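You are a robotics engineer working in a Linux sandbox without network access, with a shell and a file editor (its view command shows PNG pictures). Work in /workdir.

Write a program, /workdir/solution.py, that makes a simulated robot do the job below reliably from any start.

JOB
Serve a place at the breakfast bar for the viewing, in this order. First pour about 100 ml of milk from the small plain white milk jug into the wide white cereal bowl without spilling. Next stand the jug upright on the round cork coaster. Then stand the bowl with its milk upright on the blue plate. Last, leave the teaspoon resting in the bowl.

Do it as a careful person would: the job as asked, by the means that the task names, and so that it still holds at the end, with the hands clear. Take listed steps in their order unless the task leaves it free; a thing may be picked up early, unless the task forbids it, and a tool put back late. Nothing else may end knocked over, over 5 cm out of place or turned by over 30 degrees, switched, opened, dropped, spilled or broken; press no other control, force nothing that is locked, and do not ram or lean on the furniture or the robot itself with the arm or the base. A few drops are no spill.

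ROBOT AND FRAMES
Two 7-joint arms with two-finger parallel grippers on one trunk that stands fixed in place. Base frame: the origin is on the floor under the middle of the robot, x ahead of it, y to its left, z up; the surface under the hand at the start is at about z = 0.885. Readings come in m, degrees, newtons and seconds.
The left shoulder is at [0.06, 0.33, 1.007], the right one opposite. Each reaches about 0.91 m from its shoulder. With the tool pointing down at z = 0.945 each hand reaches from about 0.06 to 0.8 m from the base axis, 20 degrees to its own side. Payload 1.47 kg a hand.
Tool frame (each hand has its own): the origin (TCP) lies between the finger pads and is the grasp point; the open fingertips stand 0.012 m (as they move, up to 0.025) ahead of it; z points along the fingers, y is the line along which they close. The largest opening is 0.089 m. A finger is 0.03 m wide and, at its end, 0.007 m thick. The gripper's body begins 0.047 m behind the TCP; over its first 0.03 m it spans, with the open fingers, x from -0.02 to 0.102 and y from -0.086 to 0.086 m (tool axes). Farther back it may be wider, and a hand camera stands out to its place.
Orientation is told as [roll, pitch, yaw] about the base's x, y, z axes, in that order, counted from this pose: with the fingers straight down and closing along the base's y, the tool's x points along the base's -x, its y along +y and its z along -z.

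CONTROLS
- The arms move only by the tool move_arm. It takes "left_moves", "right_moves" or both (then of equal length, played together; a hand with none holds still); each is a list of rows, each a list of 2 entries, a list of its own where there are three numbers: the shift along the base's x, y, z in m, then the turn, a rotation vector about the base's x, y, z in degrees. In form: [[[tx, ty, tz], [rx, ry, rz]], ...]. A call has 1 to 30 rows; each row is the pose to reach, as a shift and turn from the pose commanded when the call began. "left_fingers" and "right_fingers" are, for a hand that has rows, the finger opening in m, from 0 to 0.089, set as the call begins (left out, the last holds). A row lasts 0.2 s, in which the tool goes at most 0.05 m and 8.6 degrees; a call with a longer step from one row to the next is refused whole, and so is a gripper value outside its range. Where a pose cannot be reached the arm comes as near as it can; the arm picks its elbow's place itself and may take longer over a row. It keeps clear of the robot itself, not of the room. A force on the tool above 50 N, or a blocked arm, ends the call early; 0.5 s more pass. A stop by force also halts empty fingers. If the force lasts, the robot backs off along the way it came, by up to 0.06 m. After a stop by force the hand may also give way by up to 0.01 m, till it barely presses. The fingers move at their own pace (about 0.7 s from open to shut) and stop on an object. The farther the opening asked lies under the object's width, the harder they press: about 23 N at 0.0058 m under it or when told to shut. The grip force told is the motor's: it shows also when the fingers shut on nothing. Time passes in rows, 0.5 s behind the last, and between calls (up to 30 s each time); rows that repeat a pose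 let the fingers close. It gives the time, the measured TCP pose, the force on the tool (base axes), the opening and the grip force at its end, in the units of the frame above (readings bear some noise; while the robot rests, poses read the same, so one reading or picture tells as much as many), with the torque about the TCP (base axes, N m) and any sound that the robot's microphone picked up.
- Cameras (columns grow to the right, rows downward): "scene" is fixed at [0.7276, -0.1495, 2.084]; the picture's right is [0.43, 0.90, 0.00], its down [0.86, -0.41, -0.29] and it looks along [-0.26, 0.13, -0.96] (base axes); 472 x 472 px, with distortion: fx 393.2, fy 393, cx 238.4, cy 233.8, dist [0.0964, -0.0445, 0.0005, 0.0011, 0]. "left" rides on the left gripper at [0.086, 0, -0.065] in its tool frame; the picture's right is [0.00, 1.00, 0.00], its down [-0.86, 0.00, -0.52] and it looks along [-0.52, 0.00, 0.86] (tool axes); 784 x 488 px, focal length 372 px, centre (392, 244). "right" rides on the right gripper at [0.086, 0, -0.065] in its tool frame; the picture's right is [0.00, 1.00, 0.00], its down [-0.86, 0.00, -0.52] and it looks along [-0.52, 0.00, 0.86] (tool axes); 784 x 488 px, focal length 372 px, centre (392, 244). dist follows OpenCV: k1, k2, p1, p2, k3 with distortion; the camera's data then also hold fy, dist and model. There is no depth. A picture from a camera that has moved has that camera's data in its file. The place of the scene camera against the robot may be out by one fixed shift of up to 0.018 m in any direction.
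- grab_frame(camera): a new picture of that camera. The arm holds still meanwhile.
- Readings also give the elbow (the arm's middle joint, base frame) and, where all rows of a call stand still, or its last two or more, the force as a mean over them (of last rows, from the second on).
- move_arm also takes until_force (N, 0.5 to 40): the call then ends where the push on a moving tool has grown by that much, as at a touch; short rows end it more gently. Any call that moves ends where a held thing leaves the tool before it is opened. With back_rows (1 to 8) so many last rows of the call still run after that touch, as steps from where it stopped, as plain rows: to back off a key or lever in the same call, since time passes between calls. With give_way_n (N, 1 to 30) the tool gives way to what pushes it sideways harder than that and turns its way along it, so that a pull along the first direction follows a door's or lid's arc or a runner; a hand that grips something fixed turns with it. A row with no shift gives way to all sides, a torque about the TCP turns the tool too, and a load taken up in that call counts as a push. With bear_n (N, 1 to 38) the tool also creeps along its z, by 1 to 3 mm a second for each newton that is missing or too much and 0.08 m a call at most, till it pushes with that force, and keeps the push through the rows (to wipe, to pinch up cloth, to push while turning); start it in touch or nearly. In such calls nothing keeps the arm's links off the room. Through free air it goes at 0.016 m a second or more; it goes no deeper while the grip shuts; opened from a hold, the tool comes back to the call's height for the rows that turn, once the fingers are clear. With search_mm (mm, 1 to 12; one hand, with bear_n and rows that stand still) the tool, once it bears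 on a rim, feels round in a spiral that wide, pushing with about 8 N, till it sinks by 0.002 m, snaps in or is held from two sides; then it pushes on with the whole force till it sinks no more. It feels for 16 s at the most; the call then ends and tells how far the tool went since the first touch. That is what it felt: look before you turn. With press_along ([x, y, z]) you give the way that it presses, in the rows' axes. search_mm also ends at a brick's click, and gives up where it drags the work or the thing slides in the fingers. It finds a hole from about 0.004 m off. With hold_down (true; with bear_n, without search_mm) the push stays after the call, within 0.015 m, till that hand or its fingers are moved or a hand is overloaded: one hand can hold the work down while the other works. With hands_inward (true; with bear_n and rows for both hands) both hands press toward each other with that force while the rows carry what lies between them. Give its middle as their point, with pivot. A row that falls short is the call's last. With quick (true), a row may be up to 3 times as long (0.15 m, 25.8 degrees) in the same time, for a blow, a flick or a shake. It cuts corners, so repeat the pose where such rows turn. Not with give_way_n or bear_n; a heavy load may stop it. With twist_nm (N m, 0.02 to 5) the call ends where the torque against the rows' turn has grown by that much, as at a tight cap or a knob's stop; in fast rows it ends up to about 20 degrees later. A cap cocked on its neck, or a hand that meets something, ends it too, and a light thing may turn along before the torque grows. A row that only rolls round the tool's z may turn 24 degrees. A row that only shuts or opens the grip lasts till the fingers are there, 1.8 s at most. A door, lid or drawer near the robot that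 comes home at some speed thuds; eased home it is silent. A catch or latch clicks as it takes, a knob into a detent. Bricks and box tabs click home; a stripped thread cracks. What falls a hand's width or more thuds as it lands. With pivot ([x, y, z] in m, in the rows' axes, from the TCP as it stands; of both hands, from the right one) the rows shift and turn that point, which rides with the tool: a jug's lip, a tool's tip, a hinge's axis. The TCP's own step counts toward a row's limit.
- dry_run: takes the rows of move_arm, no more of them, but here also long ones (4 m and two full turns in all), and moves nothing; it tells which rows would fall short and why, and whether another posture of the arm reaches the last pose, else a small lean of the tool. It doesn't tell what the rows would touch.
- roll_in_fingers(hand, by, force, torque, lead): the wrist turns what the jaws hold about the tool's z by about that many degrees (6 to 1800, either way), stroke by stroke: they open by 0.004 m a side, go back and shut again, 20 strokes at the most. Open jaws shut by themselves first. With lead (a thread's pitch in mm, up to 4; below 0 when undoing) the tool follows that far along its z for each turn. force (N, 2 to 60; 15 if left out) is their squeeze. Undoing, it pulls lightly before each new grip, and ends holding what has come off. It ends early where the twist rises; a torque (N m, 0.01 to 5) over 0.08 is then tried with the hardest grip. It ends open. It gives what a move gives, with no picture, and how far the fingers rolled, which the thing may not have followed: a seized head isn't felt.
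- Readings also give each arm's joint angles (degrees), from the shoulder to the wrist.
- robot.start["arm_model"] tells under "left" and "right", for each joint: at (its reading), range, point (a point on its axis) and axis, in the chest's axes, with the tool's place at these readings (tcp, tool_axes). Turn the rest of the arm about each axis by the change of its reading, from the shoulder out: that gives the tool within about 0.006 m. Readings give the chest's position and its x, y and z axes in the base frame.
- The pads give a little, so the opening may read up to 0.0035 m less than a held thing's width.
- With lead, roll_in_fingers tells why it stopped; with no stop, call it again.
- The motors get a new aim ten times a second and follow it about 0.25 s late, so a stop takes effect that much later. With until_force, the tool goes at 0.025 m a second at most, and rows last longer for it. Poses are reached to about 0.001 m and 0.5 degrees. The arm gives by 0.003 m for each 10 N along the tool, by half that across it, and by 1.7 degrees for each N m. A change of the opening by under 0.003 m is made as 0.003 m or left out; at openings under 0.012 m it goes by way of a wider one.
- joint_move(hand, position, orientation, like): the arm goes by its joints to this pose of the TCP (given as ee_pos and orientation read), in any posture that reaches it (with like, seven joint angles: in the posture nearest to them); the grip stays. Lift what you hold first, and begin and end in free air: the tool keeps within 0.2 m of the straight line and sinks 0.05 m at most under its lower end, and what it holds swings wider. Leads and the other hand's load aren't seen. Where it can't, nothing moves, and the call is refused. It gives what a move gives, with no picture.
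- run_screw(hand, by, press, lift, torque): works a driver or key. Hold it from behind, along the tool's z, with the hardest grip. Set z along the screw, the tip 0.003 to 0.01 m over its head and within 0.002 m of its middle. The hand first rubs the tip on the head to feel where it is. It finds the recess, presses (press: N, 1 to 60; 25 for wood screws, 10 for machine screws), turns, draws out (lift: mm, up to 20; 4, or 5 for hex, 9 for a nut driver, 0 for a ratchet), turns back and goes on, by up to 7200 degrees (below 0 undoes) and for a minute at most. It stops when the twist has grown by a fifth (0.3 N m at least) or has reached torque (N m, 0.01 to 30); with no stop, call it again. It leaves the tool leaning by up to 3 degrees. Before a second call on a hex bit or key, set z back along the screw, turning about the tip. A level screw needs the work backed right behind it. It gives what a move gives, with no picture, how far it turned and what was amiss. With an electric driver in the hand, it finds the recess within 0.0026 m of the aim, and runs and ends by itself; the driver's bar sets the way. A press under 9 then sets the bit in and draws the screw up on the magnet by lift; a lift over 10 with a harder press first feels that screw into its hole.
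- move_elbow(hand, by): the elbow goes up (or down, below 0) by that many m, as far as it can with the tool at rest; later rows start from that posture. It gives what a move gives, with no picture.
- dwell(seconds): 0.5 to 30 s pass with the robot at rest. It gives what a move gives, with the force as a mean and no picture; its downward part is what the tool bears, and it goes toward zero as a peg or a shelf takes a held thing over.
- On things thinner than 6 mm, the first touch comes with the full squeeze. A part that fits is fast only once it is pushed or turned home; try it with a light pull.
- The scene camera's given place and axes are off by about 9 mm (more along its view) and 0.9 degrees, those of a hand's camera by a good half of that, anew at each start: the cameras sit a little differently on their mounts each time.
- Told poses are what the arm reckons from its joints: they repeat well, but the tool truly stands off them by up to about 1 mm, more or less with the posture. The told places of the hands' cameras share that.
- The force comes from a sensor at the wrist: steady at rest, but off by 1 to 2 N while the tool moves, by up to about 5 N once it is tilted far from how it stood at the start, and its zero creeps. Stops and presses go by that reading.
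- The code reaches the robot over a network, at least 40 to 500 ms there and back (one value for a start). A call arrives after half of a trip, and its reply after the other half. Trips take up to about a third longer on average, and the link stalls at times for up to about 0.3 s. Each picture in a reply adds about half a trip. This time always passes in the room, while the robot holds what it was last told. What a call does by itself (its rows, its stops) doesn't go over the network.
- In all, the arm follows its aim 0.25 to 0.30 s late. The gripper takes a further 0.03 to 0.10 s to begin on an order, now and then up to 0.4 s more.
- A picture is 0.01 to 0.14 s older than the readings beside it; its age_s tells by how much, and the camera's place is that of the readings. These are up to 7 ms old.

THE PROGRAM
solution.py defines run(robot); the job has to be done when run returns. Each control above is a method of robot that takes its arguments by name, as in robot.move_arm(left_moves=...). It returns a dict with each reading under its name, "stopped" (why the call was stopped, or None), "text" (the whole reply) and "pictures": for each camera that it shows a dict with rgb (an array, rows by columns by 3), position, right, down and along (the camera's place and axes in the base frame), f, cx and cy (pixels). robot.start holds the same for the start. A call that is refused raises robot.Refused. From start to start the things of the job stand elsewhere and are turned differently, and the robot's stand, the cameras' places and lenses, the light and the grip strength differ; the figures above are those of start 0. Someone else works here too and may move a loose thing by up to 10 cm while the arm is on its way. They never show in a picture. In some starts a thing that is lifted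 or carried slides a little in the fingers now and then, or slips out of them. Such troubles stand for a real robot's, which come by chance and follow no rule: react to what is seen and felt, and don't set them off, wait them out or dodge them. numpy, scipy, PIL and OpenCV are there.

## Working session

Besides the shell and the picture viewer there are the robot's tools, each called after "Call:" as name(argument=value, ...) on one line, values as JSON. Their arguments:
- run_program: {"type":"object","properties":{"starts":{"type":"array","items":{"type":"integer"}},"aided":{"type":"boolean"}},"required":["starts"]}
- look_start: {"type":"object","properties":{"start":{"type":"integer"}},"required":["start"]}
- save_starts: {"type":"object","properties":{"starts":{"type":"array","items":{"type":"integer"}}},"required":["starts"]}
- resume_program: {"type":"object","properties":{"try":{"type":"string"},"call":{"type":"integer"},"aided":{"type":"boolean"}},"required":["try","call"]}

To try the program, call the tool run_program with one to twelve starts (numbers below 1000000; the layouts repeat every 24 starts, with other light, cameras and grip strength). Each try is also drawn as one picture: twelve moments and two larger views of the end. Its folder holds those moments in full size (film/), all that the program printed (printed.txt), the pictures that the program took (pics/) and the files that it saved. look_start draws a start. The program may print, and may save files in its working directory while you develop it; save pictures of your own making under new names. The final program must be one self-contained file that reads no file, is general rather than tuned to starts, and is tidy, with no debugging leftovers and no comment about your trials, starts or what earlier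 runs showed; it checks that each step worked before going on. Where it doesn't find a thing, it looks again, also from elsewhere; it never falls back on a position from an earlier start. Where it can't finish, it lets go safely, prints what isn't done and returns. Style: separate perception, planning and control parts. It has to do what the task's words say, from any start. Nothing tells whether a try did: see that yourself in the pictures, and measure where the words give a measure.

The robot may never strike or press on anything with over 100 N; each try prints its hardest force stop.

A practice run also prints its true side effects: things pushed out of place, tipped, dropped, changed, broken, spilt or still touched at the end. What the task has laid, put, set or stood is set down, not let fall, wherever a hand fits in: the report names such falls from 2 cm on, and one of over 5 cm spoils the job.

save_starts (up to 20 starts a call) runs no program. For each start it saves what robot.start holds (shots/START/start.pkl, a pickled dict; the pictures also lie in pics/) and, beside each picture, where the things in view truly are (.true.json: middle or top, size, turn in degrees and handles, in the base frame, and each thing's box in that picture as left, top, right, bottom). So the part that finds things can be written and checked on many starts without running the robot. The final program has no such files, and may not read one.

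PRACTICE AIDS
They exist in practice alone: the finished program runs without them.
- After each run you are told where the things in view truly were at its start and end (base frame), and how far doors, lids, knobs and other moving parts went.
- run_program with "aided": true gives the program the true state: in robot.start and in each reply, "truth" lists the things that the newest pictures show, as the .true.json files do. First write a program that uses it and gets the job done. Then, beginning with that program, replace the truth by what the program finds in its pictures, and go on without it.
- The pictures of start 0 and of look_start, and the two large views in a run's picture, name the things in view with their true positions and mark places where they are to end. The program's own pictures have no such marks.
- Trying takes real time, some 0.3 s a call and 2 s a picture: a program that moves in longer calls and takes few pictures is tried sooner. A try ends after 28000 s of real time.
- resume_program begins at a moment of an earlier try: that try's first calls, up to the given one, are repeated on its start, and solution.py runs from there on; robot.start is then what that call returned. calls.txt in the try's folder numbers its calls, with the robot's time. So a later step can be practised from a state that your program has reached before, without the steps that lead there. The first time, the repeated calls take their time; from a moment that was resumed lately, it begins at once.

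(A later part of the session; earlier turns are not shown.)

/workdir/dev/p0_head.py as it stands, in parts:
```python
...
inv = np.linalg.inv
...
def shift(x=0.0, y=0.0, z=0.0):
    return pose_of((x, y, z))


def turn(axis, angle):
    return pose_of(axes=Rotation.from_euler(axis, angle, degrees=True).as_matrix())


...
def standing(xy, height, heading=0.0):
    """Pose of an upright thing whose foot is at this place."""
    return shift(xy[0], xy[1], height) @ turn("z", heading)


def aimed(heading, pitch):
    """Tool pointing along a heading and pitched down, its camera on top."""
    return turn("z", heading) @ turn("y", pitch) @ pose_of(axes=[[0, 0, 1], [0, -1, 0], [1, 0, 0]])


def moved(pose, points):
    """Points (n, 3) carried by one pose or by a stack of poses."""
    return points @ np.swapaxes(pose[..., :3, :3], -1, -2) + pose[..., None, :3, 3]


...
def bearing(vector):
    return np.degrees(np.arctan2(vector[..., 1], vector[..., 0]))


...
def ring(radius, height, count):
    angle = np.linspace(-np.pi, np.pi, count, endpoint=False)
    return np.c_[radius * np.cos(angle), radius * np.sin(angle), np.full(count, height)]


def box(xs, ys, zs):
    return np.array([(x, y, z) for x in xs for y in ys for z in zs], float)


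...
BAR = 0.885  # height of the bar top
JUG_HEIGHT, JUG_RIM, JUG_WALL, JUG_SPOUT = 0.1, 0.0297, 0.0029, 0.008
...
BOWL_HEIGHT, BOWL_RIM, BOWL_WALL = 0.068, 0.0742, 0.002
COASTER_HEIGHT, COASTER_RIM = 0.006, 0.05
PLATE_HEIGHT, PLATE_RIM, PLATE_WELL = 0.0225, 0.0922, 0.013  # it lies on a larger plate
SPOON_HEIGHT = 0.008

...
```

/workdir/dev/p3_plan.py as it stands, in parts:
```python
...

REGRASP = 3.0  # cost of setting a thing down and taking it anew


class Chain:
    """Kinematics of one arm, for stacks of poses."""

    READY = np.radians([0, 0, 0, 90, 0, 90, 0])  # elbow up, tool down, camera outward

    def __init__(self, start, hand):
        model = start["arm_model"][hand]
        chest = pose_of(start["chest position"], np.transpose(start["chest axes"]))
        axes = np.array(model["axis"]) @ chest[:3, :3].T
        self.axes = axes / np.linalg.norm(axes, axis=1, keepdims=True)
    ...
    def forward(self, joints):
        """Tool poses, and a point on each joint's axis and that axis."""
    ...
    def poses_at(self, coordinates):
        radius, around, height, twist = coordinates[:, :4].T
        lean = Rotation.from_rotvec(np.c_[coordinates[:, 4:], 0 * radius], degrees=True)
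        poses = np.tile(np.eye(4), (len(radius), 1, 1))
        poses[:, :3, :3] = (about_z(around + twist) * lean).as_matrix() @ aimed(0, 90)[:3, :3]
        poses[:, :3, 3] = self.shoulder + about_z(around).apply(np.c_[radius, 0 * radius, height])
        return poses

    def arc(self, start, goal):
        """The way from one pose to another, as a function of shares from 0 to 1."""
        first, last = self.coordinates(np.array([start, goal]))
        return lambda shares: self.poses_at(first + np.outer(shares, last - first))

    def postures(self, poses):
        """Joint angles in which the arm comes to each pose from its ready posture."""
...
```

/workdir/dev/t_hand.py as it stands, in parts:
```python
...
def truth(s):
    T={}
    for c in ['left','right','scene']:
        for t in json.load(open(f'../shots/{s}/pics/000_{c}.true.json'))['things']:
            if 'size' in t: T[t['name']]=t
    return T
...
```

View /workdir/pics/r.png

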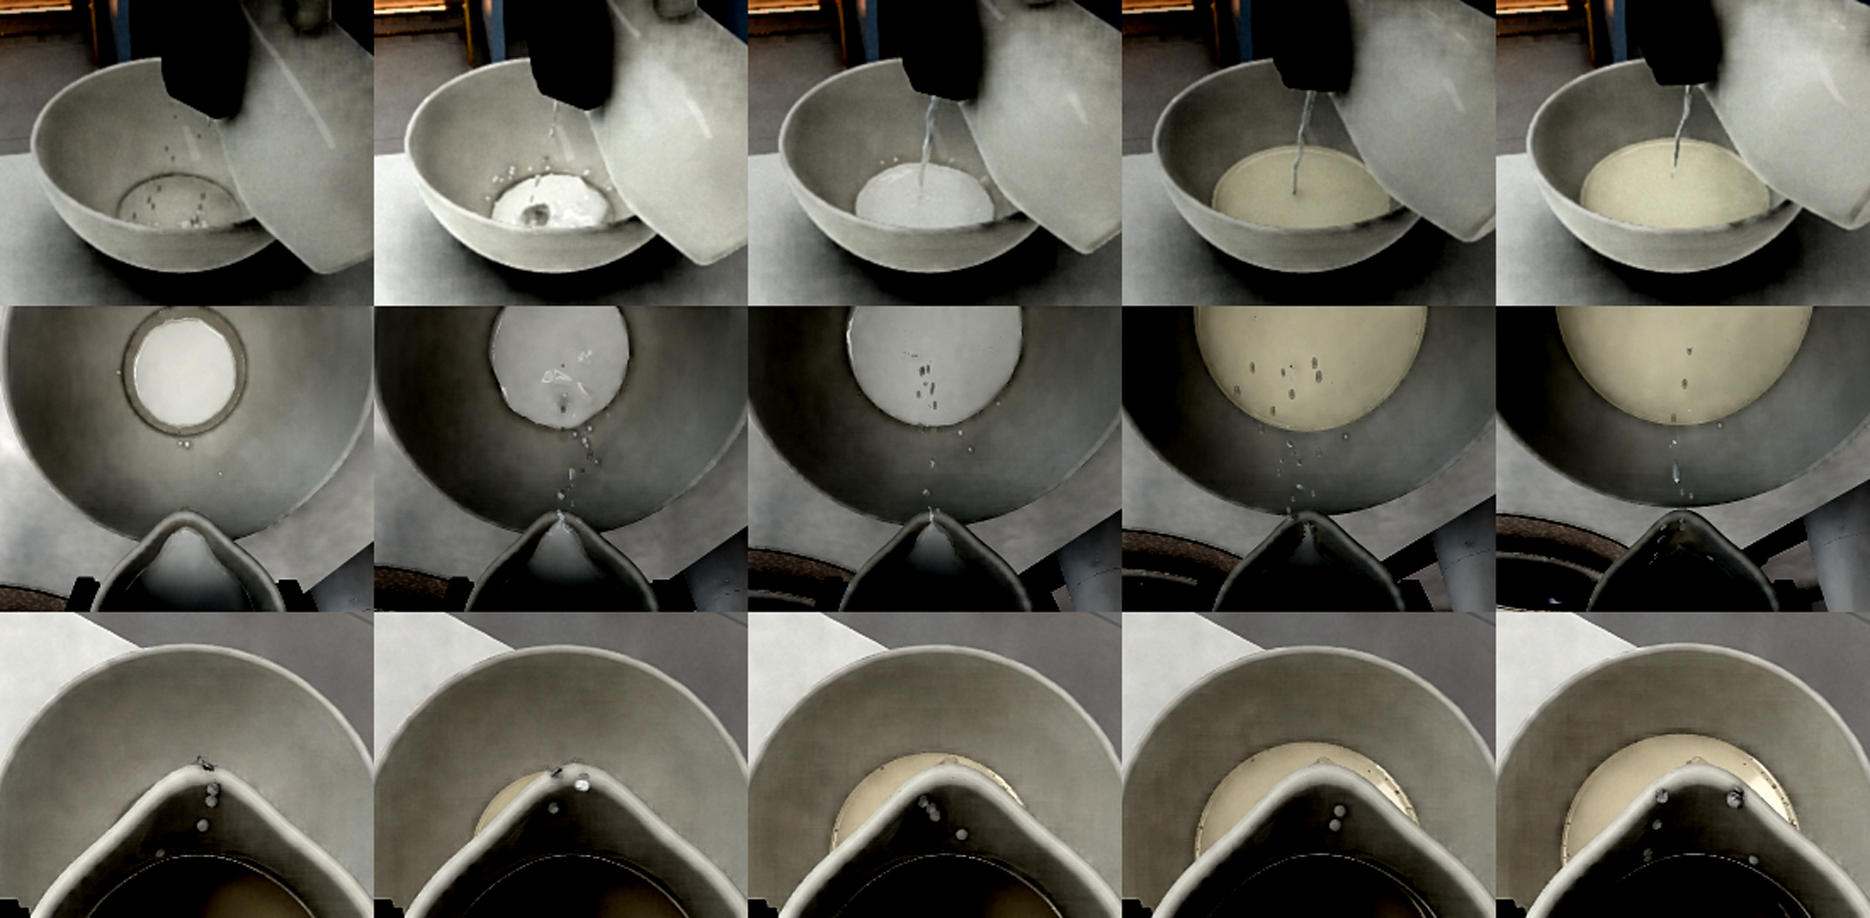

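```bash
cd /workdir/dev; python3 - <<'E'
import numpy as np
# how much the jug holds at each tilt
z=np.arange(.005,.1,.0005); r=np.interp(z,[0,.01,.025,.038,.055,.07,.08,.1],[.026,.030,.0337,.0345,.0325,.029,.0275,.0297])-.003
g=np.arange(-.04,.04,.0005); X,Y,Z=np.meshgrid(g,g,z,indexing='ij'); ins=np.hypot(X,Y)<r
for t in range(20,101,5):
    s,c=np.sin(np.radians(t)),np.cos(np.radians(t))
    sp=[(.035,.1),(.029,.092),(.0245,.082)]; lvl=max(zz*c-x*s for x,zz in sp) if t>45 else .1*c-.035*s
    print(t,round((ins&(Z*c-X*s<lvl)).sum()*.0005**3*1e6),round((ins&(Z*c-X*s<.1*c-.035*s)).sum()*.0005**3*1e6))
E
cat > p4_plan.py <<'E'


def ramp(value, easy, hard):
    """0 where a value is easy, rising to 1 where it is hard, and on beyond that."""
    return np.maximum((value - easy) / (hard - easy), 0)


def clearance(balls, radii, posts):
    """Least distance of balls (n, k, 3) from upright posts, given as x, y, radius, top."""
    least = np.full(len(balls), np.inf)
    for x, y, radius, top in posts:
        level = np.maximum(np.hypot(balls[..., 0] - x, balls[..., 1] - y) - radius, 0)
        least = np.minimum(least, (np.hypot(level, np.maximum(balls[..., 2] - top, 0)) - radii).min(axis=1))
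    return least


def roof(places, radius, posts):
    """Height of the highest post within a radius of each place."""
    near = np.linalg.norm(places[..., None, :2] - posts[:, :2], axis=-1) < posts[:, 2] + radius
    return np.where(near, posts[:, 3], BAR).max(axis=-1, initial=BAR)


class Layout:
    """What is known of the bar: the job's things, other things, and where it is bare."""

    def __init__(self, poses, clutter, bare):
        self.poses, self.clutter, self.bare = poses, clutter, bare

    def posts(self, without):
        return np.array([(*moved(pose, np.array([[x, 0, 0]]))[0, :2], radius, pose[2, 3] + top)
                         for name, pose in self.poses.items() if name != without
                         for x, radius, top in POSTS[name]])

    def all_posts(self, without):
        return np.r_[self.posts(without), self.clutter]

    def free_places(self, name):
        """Bare places for a thing, among the job's things and so surely on the bar."""
        corners = np.array([pose[:2, 3] for pose in self.poses.values()], np.float32)
        hull = cv2.convexHull(corners)
        among = np.array([cv2.pointPolygonTest(hull, tuple(place), False) >= 0 for place in self.bare], bool)
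        return self.bare[among & (roof(self.bare, LOAD_RADIUS + 0.01, self.all_posts(name)) <= BAR)]


class Planner:
    """Chooses arms, grips and ways."""

    def __init__(self, chains):
        self.chains = chains
        self.shunned = []  # hands and tool poses that turned out to be out of reach

    def strain(self, hand, poses, posts=(), clutter=()):
        """How awkward each tool pose is for an arm; infinite where it can't be taken."""
        chain, shape, poses = self.chains[hand], poses.shape[:-2], poses.reshape(-1, 4, 4)
        joints, miss = chain.postures(poses)
        points = chain.forward(joints)[1]
        elbow, wrist = points[:, 3], points[:, 4]
        spare = np.degrees(np.minimum(joints - chain.limits[0], chain.limits[1] - joints)).min(axis=1)
        balls = np.concatenate([moved(poses, HAND_BALLS[:, :3]),
                                np.stack([wrist, 0.7 * wrist + 0.3 * elbow, elbow], 1)], 1)
        radii = np.r_[HAND_BALLS[:, 3], [ARM_RADIUS] * 3]
        robot = [MAST] + [(*other.shoulder[:2], *(OWN_COLUMN if other is chain else PARKED_ARM))
                          for other in self.chains.values()]
        needs = np.array([ramp(spare, 30, 4),
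                          ramp(np.linalg.norm(wrist - chain.shoulder, axis=1), 0.58, 0.647),
                          ramp(clearance(balls, radii, robot), 0.06, 0.005),
                          ramp(clearance(balls, radii, [(0, 0, 2, BAR), *posts]), 0.03, 0.003)])
        cost = 2.5 * (needs ** 3).sum(axis=0) + ramp(clearance(balls, radii, clutter), 0.02, -0.01) ** 2
        cost += ((joints - chain.READY)[:, [2, 4, 6]] ** 2).sum(axis=1) / 10
        for other, pose in self.shunned:
            cost += 10 * (other == hand) * (np.linalg.norm(poses - pose, axis=(1, 2)) < 0.5)
        return np.where((miss < 0.002) & (needs.max(axis=0) < 1), cost, np.inf).reshape(shape)

    def hold_costs(self, holds, poses, layout, name, tool_steps=(np.eye(4),)):
        """Cost of each hold (columns) for each series of poses of the thing (rows)."""
        costs = np.empty((len(poses), len(holds)))
        for hand in self.chains:
            columns = [i for i, hold in enumerate(holds) if hold.hand == hand]
            if columns:
                grips = np.array([holds[i].grip for i in columns])[:, None] @ np.array(tool_steps)
                strain = self.strain(hand, poses[:, :, None, None] @ grips, layout.posts(name), layout.clutter)
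                costs[:, columns] = strain.max(axis=(1, 3))
        return costs

    def handling(self, kind, layout, aim, held=None):
        """The hold to take a thing with, and either its goal or where to set it down for a new hold."""
        holds = [Hold(hand, *grip) for hand in self.chains for grip in kind.grips] + ([held] if held else [])
        extra = np.array([hold.cost for hold in holds])
        goal_costs = self.hold_costs(holds, aim.goals, layout, kind.name) + aim.costs[:, None]
        goal_costs[:, [aim.pouring and not hold.pours for hold in holds]] = np.inf
        direct = goal_costs.min(axis=0)
        if aim.afterwards is not None:
            direct = direct + np.minimum(self.hold_costs(holds, aim.afterwards, layout, kind.name).min(axis=0),
                                         2 * REGRASP)
        pose = layout.poses[kind.name]
        if held:
            first = np.r_[np.full(len(holds) - 1, np.inf), 0]
        else:
            first = extra + self.hold_costs(holds, np.array([[pose, shift(z=LIFT) @ pose]]), layout, kind.name,
                                            (np.eye(4), shift(z=-FAR_LOOK)))[0]
        best = (first + direct).argmin()
        plan = Plan_(holds[best], goal_costs[:, best].argmin(), None)
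        cost = (first + direct)[best]
        places = spread(layout.free_places(kind.name), 8)
        if cost > first.min() + direct.min() + REGRASP and len(places):
            stops = np.array([standing(place, BAR, heading) for place in places for heading in range(0, 360, 15)])
            stop_costs = self.hold_costs(holds, stops[:, None], layout, kind.name)
            to_go = direct
            for _ in range(2):
                onward = (stop_costs + extra + to_go)[:, :2 * len(kind.grips)].min(axis=1)
                via = stop_costs + onward[:, None] + REGRASP
                to_go = np.minimum(direct, via.min(axis=0))
            stop, best = np.unravel_index((first + via).argmin(), via.shape)
            if first[best] + via[stop, best] < cost:
                plan, cost = Plan_(holds[best], None, stops[stop]), first[best] + via[stop, best]
        self.cost = cost
        return plan if np.isfinite(cost) else None

    def raised(self, hand, pose, height):
        """A tool pose lifted to a height, and drawn toward the shoulder as far as that needs."""
        chain = self.chains[hand]
        pulls = np.array([0, 0.015, 0.03, 0.06, 0.1, 0.15, 0.2, -0.05, -0.1])
        coordinates = np.repeat(chain.coordinates(pose[None]), len(pulls), 0)
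        coordinates[:, 0] -= pulls
        coordinates[:, 2] += max(height - pose[2, 3], 0)
        poses = chain.poses_at(coordinates)
        return poses[(self.strain(hand, poses) + 20 * np.abs(pulls)).argmin()]

    def carrying_height(self, hold, start, goal, posts):
        """Lowest height of the tool at which hand and load pass over all on their way."""
        way = self.chains[hold.hand].arc(start, goal)(np.linspace(0, 1, 40))
        foot = (way @ inv(hold.grip))[:, :3, 3]
        balls = moved(way, HAND_BALLS[:, :3])
        for_load = roof(foot, LOAD_RADIUS + 0.015, posts) + LIFT - foot[:, 2]
        for_hand = (roof(balls, ARM_RADIUS, posts) + HAND_BALLS[:, 3] + 0.01 - balls[..., 2]).max(axis=1)
        return (way[:, 2, 3] + np.maximum(for_load, for_hand)).max()


def spread(places, count):
    """A few of the places, far from each other."""
    if len(places) <= count:
        return places
    chosen = [places[np.linalg.norm(places - places.mean(axis=0), axis=1).argmin()]]
    while len(chosen) < count:
        chosen.append(places[np.linalg.norm(places[:, None] - chosen, axis=2).min(axis=1).argmax()])
    return np.array(chosen)


def jug_grips():
    """Across the neck, from the handle's or the spout's side; flatter grips reach farther."""
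    grips = []
    for pitch, height, flat in ((42, 0.092, 0.0), (32, 0.094, 0.3), (20, 0.1, 1.5)):
        for skew in (0, 15, -15, 30, -30, 45, -45):
            wide = abs(skew) > 30  # the fingers must pass over the handle
            grip = shift(-0.006 - 0.003 * wide, 0, max(height, 0.099 * wide)) @ aimed(0, pitch)
            cost = flat + (skew / 30) ** 2 * (0.5 + wide)
            grips += [(turn("z", skew) @ grip, cost, pitch > 20 and not wide),
                      (turn("z", skew + 180) @ grip, cost, False)]
    return grips


def bowl_grips():
    """A pinch on the rim, along the wall."""
    return [(turn("z", side) @ shift(0.067, 0, 0.063) @ turn("y", 20) @ aimed(facing, 90), 0.0, False)
            for side in range(0, 360, 15) for facing in (-90, 90)]


def spoon_grips():
    """Across the handle from above, leaning where the reach needs it."""
    grips = []
    for facing, along, across in box((180, 0), (0, -15, 15, -30, 30), (0, -14, 14, -26, 26)):
        tool = turn("y", along) @ turn("x", across) @ aimed(facing, 90)
        lowest = np.abs(tool[2, :2]) @ (0.015, 0.022)  # from the fingertips' middle to their corner
        cost = (along / 25) ** 2 + (across / 14) ** 2 + 0.5 * (facing == 0)
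        grips.append((shift(-0.02, 0, lowest) @ tool @ shift(z=-0.0245), cost, False))
    return grips


def pouring(bowl, heading, tilt):
    """Pose of the jug with its lip over the bowl, as low as its belly allows."""
    lip = BOWL_HEIGHT + np.interp(tilt, (0, 30, 55, 90), (0.125, 0.09, 0.047, 0.04))
    return (standing(bowl[:2, 3], bowl[2, 3] + lip, heading) @ shift(-0.02)
            @ turn("y", tilt) @ shift(-0.036, 0, -JUG_HEIGHT))


def standing_goals(base, height, slack):
    """Poses on the middle of a base and, at a cost, a little off it."""
    offsets = np.r_[[[0, 0, 0]], ring(slack, 0, 6)] if slack else np.zeros((1, 3))
    goals = np.array([standing(base[:2, 3] + offset[:2], base[2, 3] + height, heading)
                      for offset in offsets for heading in range(0, 360, 15)])
    return np.stack([goals, shift(z=LIFT) @ goals], 1), np.repeat(2.0 * offsets.any(axis=1), 24)


def aim_to_pour(layout):
    goals = np.array([[pouring(layout.poses["bowl"], heading, tilt) for tilt in (0, 30, 60, 90)]
                      for heading in range(0, 360, 15)])
    afterwards = standing_goals(layout.poses["coaster"], COASTER_HEIGHT, 0)[0]
    return Aim(goals, np.zeros(len(goals)), True, afterwards)


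def aim_at_coaster(layout):
    return Aim(*standing_goals(layout.poses["coaster"], COASTER_HEIGHT, 0.015), False, None)


def aim_at_plate(layout):
    return Aim(*standing_goals(layout.poses["plate"], PLATE_WELL, 0), False, None)


def aim_into_bowl(layout):
    """The spoon with its head on the bowl's floor and its handle just over the rim; and level above that."""
    bowl = layout.poses["bowl"]
    heads = np.array([standing(bowl[:2, 3], bowl[2, 3], heading) for heading in range(0, 360, 15)])
    resting = heads @ shift(0, 0, 0.016) @ turn("y", 38) @ shift(-0.046)
    above = heads @ shift(-0.03, 0, BOWL_HEIGHT + 0.05)
    return Aim(np.stack([resting, above], 1), np.zeros(len(heads)), False, None)
E
cat >> p0_head.py <<'E'

# The things as upright posts, each x, radius and top in the thing's frame.
POSTS = {"jug": [(0.003, 0.038, JUG_HEIGHT), (-0.05, 0.022, 0.091)],
         "bowl": [(0, BOWL_RIM, BOWL_HEIGHT)],
         "coaster": [(0, COASTER_RIM, COASTER_HEIGHT)],
         "plate": [(0, 0.125, 0.028), (0, MAT_RIM, 0.003)],
         "spoon": [(x, 0.025, 0.014) for x in (-0.047, 0, 0.047)]}
LOAD_RADIUS = 0.075  # nothing that is carried is wider

# The gripper's body and its camera as balls, each x, y, z and radius in the tool frame.
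HAND_BALLS = np.array([(0, 0.06, -0.065, 0.028), (0, -0.06, -0.065, 0.028), (0, 0, -0.085, 0.04),
                       (0.095, 0, -0.085, 0.025), (-0.045, 0, -0.1, 0.022),
                       (0, 0, -0.15, 0.045), (0, 0, -0.22, 0.05)])
ARM_RADIUS = 0.06
MAST = (-0.09, 0.0, 0.04, 2.0)  # x, y, radius, top
OWN_COLUMN, PARKED_ARM = (0.07, 1.09), (0.11, 1.45)  # radius and top about a shoulder
E
sed -i 's/^SPOON_HEIGHT = 0.008/MAT_RIM = 0.17  # the place mat under the plates\nSPOON_HEIGHT = 0.008/' p0_head.py
python3 - <<'E'
s=open('/workdir/dev/p3_plan.py').read()
s=s.replace('''REGRASP = 3.0  # cost of setting a thing down and taking it anew
''','''REGRASP = 3.0  # cost of setting a thing down and taking it anew
LIFT = 0.025  # how far a load is kept above what it passes over
FAR_LOOK, NEAR_LOOK = 0.13, 0.06  # distances, along the tool, of the looks before a grasp

# A way to hold a thing: the tool's pose in the thing's frame, how much it is
# disliked, and whether the jug can be poured from with it.
Hold = namedtuple("Hold", "hand grip cost pours")
# What a thing is taken for: series of poses to choose one from, what each costs,
# and those that it should be able to reach afterwards in the same hold.
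Aim = namedtuple("Aim", "goals costs pouring afterwards")
Handling = namedtuple("Handling", "hold goal stopover")
''')
open('/workdir/dev/p3_plan.py','w').write(s)
E
sed -i 's/Plan_(/Handling(/g' p4_plan.py
cat > t_plan.py <<'E'
from t_hand import *
exec(open('p3_plan.py').read()+open('p4_plan.py').read())
Kind=namedtuple('Kind','name grips')
K={'jug':Kind('jug',jug_grips()),'bowl':Kind('bowl',bowl_grips()),'spoon':Kind('spoon',spoon_grips())}
def true_layout(s,rng=None):
    T=truth(s); j=T['milk jug']
    P={'jug':standing(j['centre'],BAR,j['yaw']+180)@shift(.016),'bowl':standing(T['cereal bowl']['centre'],BAR),'coaster':standing(T['coaster']['centre'],BAR),'plate':standing(T['side plate']['centre'],BAR),'spoon':standing(T['teaspoon']['centre'],BAR,T['teaspoon']['yaw'])}
    F=standing(T['side plate']['centre'],0,T['side plate']['yaw']+90)
    cl=[(*moved(F,np.array([[.31+x,.34+y,0]]))[0,:2],.02,BAR+min(.13,.06+min(.12-abs(x),.18-abs(y)))) for x in np.linspace(-.1,.1,6) for y in np.linspace(-.16,.16,9)]
    return Layout(P,np.array(cl),box(np.arange(.2,1,.02),np.arange(-.6,.8,.02),[0])[:,:2])
def desc(p,pl):
    if p is None: return 'NONE'
    g=p.hold.grip; z=g[:3,2]
    return f"{p.hold.hand[0]}(p{-np.degrees(np.arcsin(z[2])):.0f},{bearing(z):.0f}) c{pl.cost:.1f} "+(f"stop{p.stopover[:2,3].round(2)}" if p.stopover is not None else f"g{p.goal}")
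def chain_of(pl,L,name,aimf,held=None):
    o=''
    for _ in range(4):
        aim=aimf(L); p=pl.handling(K[name],L,aim,held); o+=desc(p,pl)+' '
        if p is None: return o,None
        if p.stopover is None: L.poses[name]=aim.goals[p.goal,0]; return o,p.hold
        L.poses[name]=p.stopover; held=None
    return o+'LOOP',None
if __name__=='__main__':
  for s in map(int,sys.argv[1:]):
    d=pickle.load(open(f'../shots/{s}/start.pkl','rb')); pl=Planner({h:Chain(d,h) for h in('left','right')}); L=true_layout(s); t0=time.time()
    a,h=chain_of(pl,L,'jug',aim_to_pour); b,_=chain_of(pl,L,'jug',aim_at_coaster,h); c,_=chain_of(pl,L,'bowl',aim_at_plate); e,_=chain_of(pl,L,'spoon',aim_into_bowl)
    print(s,'POUR',a,'|CO',b,'|BOWL',c,'|SP',e,f'{time.time()-t0:.0f}s',flush=True)
E
export OMP_NUM_THREADS=1; (python3 t_plan.py $(seq 0 11) > /tmp/a.txt 2>&1 &); python3 t_plan.py $(seq 12 23) > /tmp/b.txt 2>&1; sleep 15; cat /tmp/a.txt /tmp/b.txt
```

```text
20 210 210
25 203 203
30 195 195
35 186 186
40 174 174
45 160 160
50 141 141
55 120 118
60 98 93
65 76 67
70 58 44
75 43 25
80 29 10
85 17 1
90 8 0
95 2 0
100 1 0
0 POUR r(p32,0) c1.4 g22  |CO r(p32,0) c0.4 g2  |BOWL r(p70,-60) c0.0 g3  |SP l(p90,180) c0.1 g10  5s
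1 POUR l(p42,-30) c1.6 g2  |CO l(p42,-30) c0.0 g0  |BOWL r(p70,75) c0.0 g3  |SP l(p90,180) c1.1 g14  5s
2 POUR r(p32,15) c1.2 g23  |CO r(p32,15) c0.6 g0  |BOWL r(p70,-60) c0.0 g3  |SP l(p90,180) c0.3 g9  5s
3 POUR r(p42,150) c4.7 stop[ 0.68 -0.12] r(p42,15) c0.7 g23  |CO r(p42,15) c0.0 g23  |BOWL r(p70,75) c0.0 g2  |SP l(p90,180) c0.7 g9  7s
4 POUR r(p32,150) c5.0 stop[ 0.6 -0.1] l(p42,0) c0.2 g22  |CO l(p42,0) c0.1 g21  |BOWL l(p70,-105) c0.0 g1  |SP l(p75,180) c1.7 g11  7s
5 POUR r(p42,30) c1.0 g20  |CO r(p42,30) c0.0 g23  |BOWL r(p70,75) c0.0 g2  |SP l(p90,180) c0.2 g9  5s
6 POUR l(p32,150) c7.0 stop[ 0.56 -0.18] r(p32,0) c1.7 g4  |CO r(p32,0) c0.5 g1  |BOWL r(p70,-45) c0.0 g1  |SP l(p90,180) c0.5 g10  8s
7 POUR l(p32,-150) c7.1 stop[0.36 0.08] r(p42,0) c0.4 g7  |CO r(p42,0) c0.0 g0  |BOWL l(p70,-120) c0.0 g3  |SP l(p75,0) c0.9 g23  9s
8 POUR l(p42,30) c0.9 g15  |CO l(p42,30) c0.0 g20  |BOWL r(p70,75) c0.0 g3  |SP l(p76,90) c1.5 g9  5s
9 POUR r(p42,0) c0.4 g2  |CO r(p42,0) c0.0 g1  |BOWL r(p70,45) c0.0 g4  |SP l(p90,180) c0.0 g9  5s
10 POUR r(p32,-150) c6.3 stop[ 0.72 -0.18] r(p42,-15) c0.7 g4  |CO r(p42,-15) c0.0 g3  |BOWL r(p70,75) c0.0 g3  |SP l(p90,180) c0.2 g9  8s
11 POUR r(p42,180) c4.4 stop[ 0.6  -0.08] r(p42,-15) c1.0 g2  |CO r(p42,-15) c0.1 g1  |BOWL r(p70,45) c0.0 g3  |SP l(p90,180) c0.4 g8  8s
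12 POUR r(p42,0) c0.6 g23  |CO r(p42,0) c0.0 g23  |BOWL r(p70,-30) c0.0 g0  |SP l(p75,0) c1.0 g20  7s
13 POUR r(p42,15) c0.5 g23  |CO r(p42,15) c0.0 g0  |BOWL r(p70,75) c0.0 g3  |SP l(p90,180) c0.1 g9  5s
14 POUR r(p32,30) c2.0 g21  |CO r(p32,30) c0.0 g23  |BOWL r(p70,60) c0.0 g3  |SP l(p90,180) c0.1 g9  5s
15 POUR r(p42,180) c4.3 stop[0.6  0.16] l(p42,30) c1.6 g19  |CO l(p42,30) c0.3 g20  |BOWL l(p70,15) c0.0 g4  |SP l(p90,180) c0.8 g7  8s
16 POUR l(p42,180) c3.9 stop[ 0.54 -0.18] r(p42,-30) c1.3 g6  |CO r(p42,-30) c0.0 g3  |BOWL r(p70,-45) c0.0 g2  |SP l(p75,0) c0.9 g22  8s
17 POUR l(p32,0) c1.8 g18  |CO l(p32,0) c0.8 g22  |BOWL l(p70,-120) c0.0 g2  |SP l(p75,0) c0.4 g10  5s
18 POUR r(p32,15) c1.3 g1  |CO r(p32,15) c0.0 g0  |BOWL r(p70,-60) c0.0 g3  |SP l(p90,180) c0.5 g10  5s
19 POUR r(p42,-30) c1.0 g3  |CO r(p42,-30) c0.0 g2  |BOWL r(p70,-120) c0.1 g7  |SP l(p90,180) c0.6 g9  5s
20 POUR l(p32,150) c5.3 stop[ 0.6  -0.24] r(p42,-30) c1.2 g3  |CO r(p42,-30) c0.0 g2  |BOWL r(p70,60) c0.0 g3  |SP l(p90,180) c0.2 g9  7s
21 POUR r(p32,30) c2.1 g1  |CO r(p32,30) c0.0 g22  |BOWL r(p70,-105) c0.0 g6  |SP l(p90,180) c0.2 g9  5s
22 POUR r(p42,165) c4.4 stop[ 0.7  -0.16] r(p42,30) c1.0 g21  |CO r(p42,30) c0.0 g22  |BOWL r(p70,-75) c0.0 g3  |SP l(p90,180) c0.3 g10  7s
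23 POUR r(p32,-135) c8.3 stop[0.4  0.06] r(p42,-30) c2.5 g8  |CO r(p42,-30) c0.1 g1  |BOWL l(p70,-120) c0.0 g2  |SP l(p70,-136) c2.6 g10  7s
```

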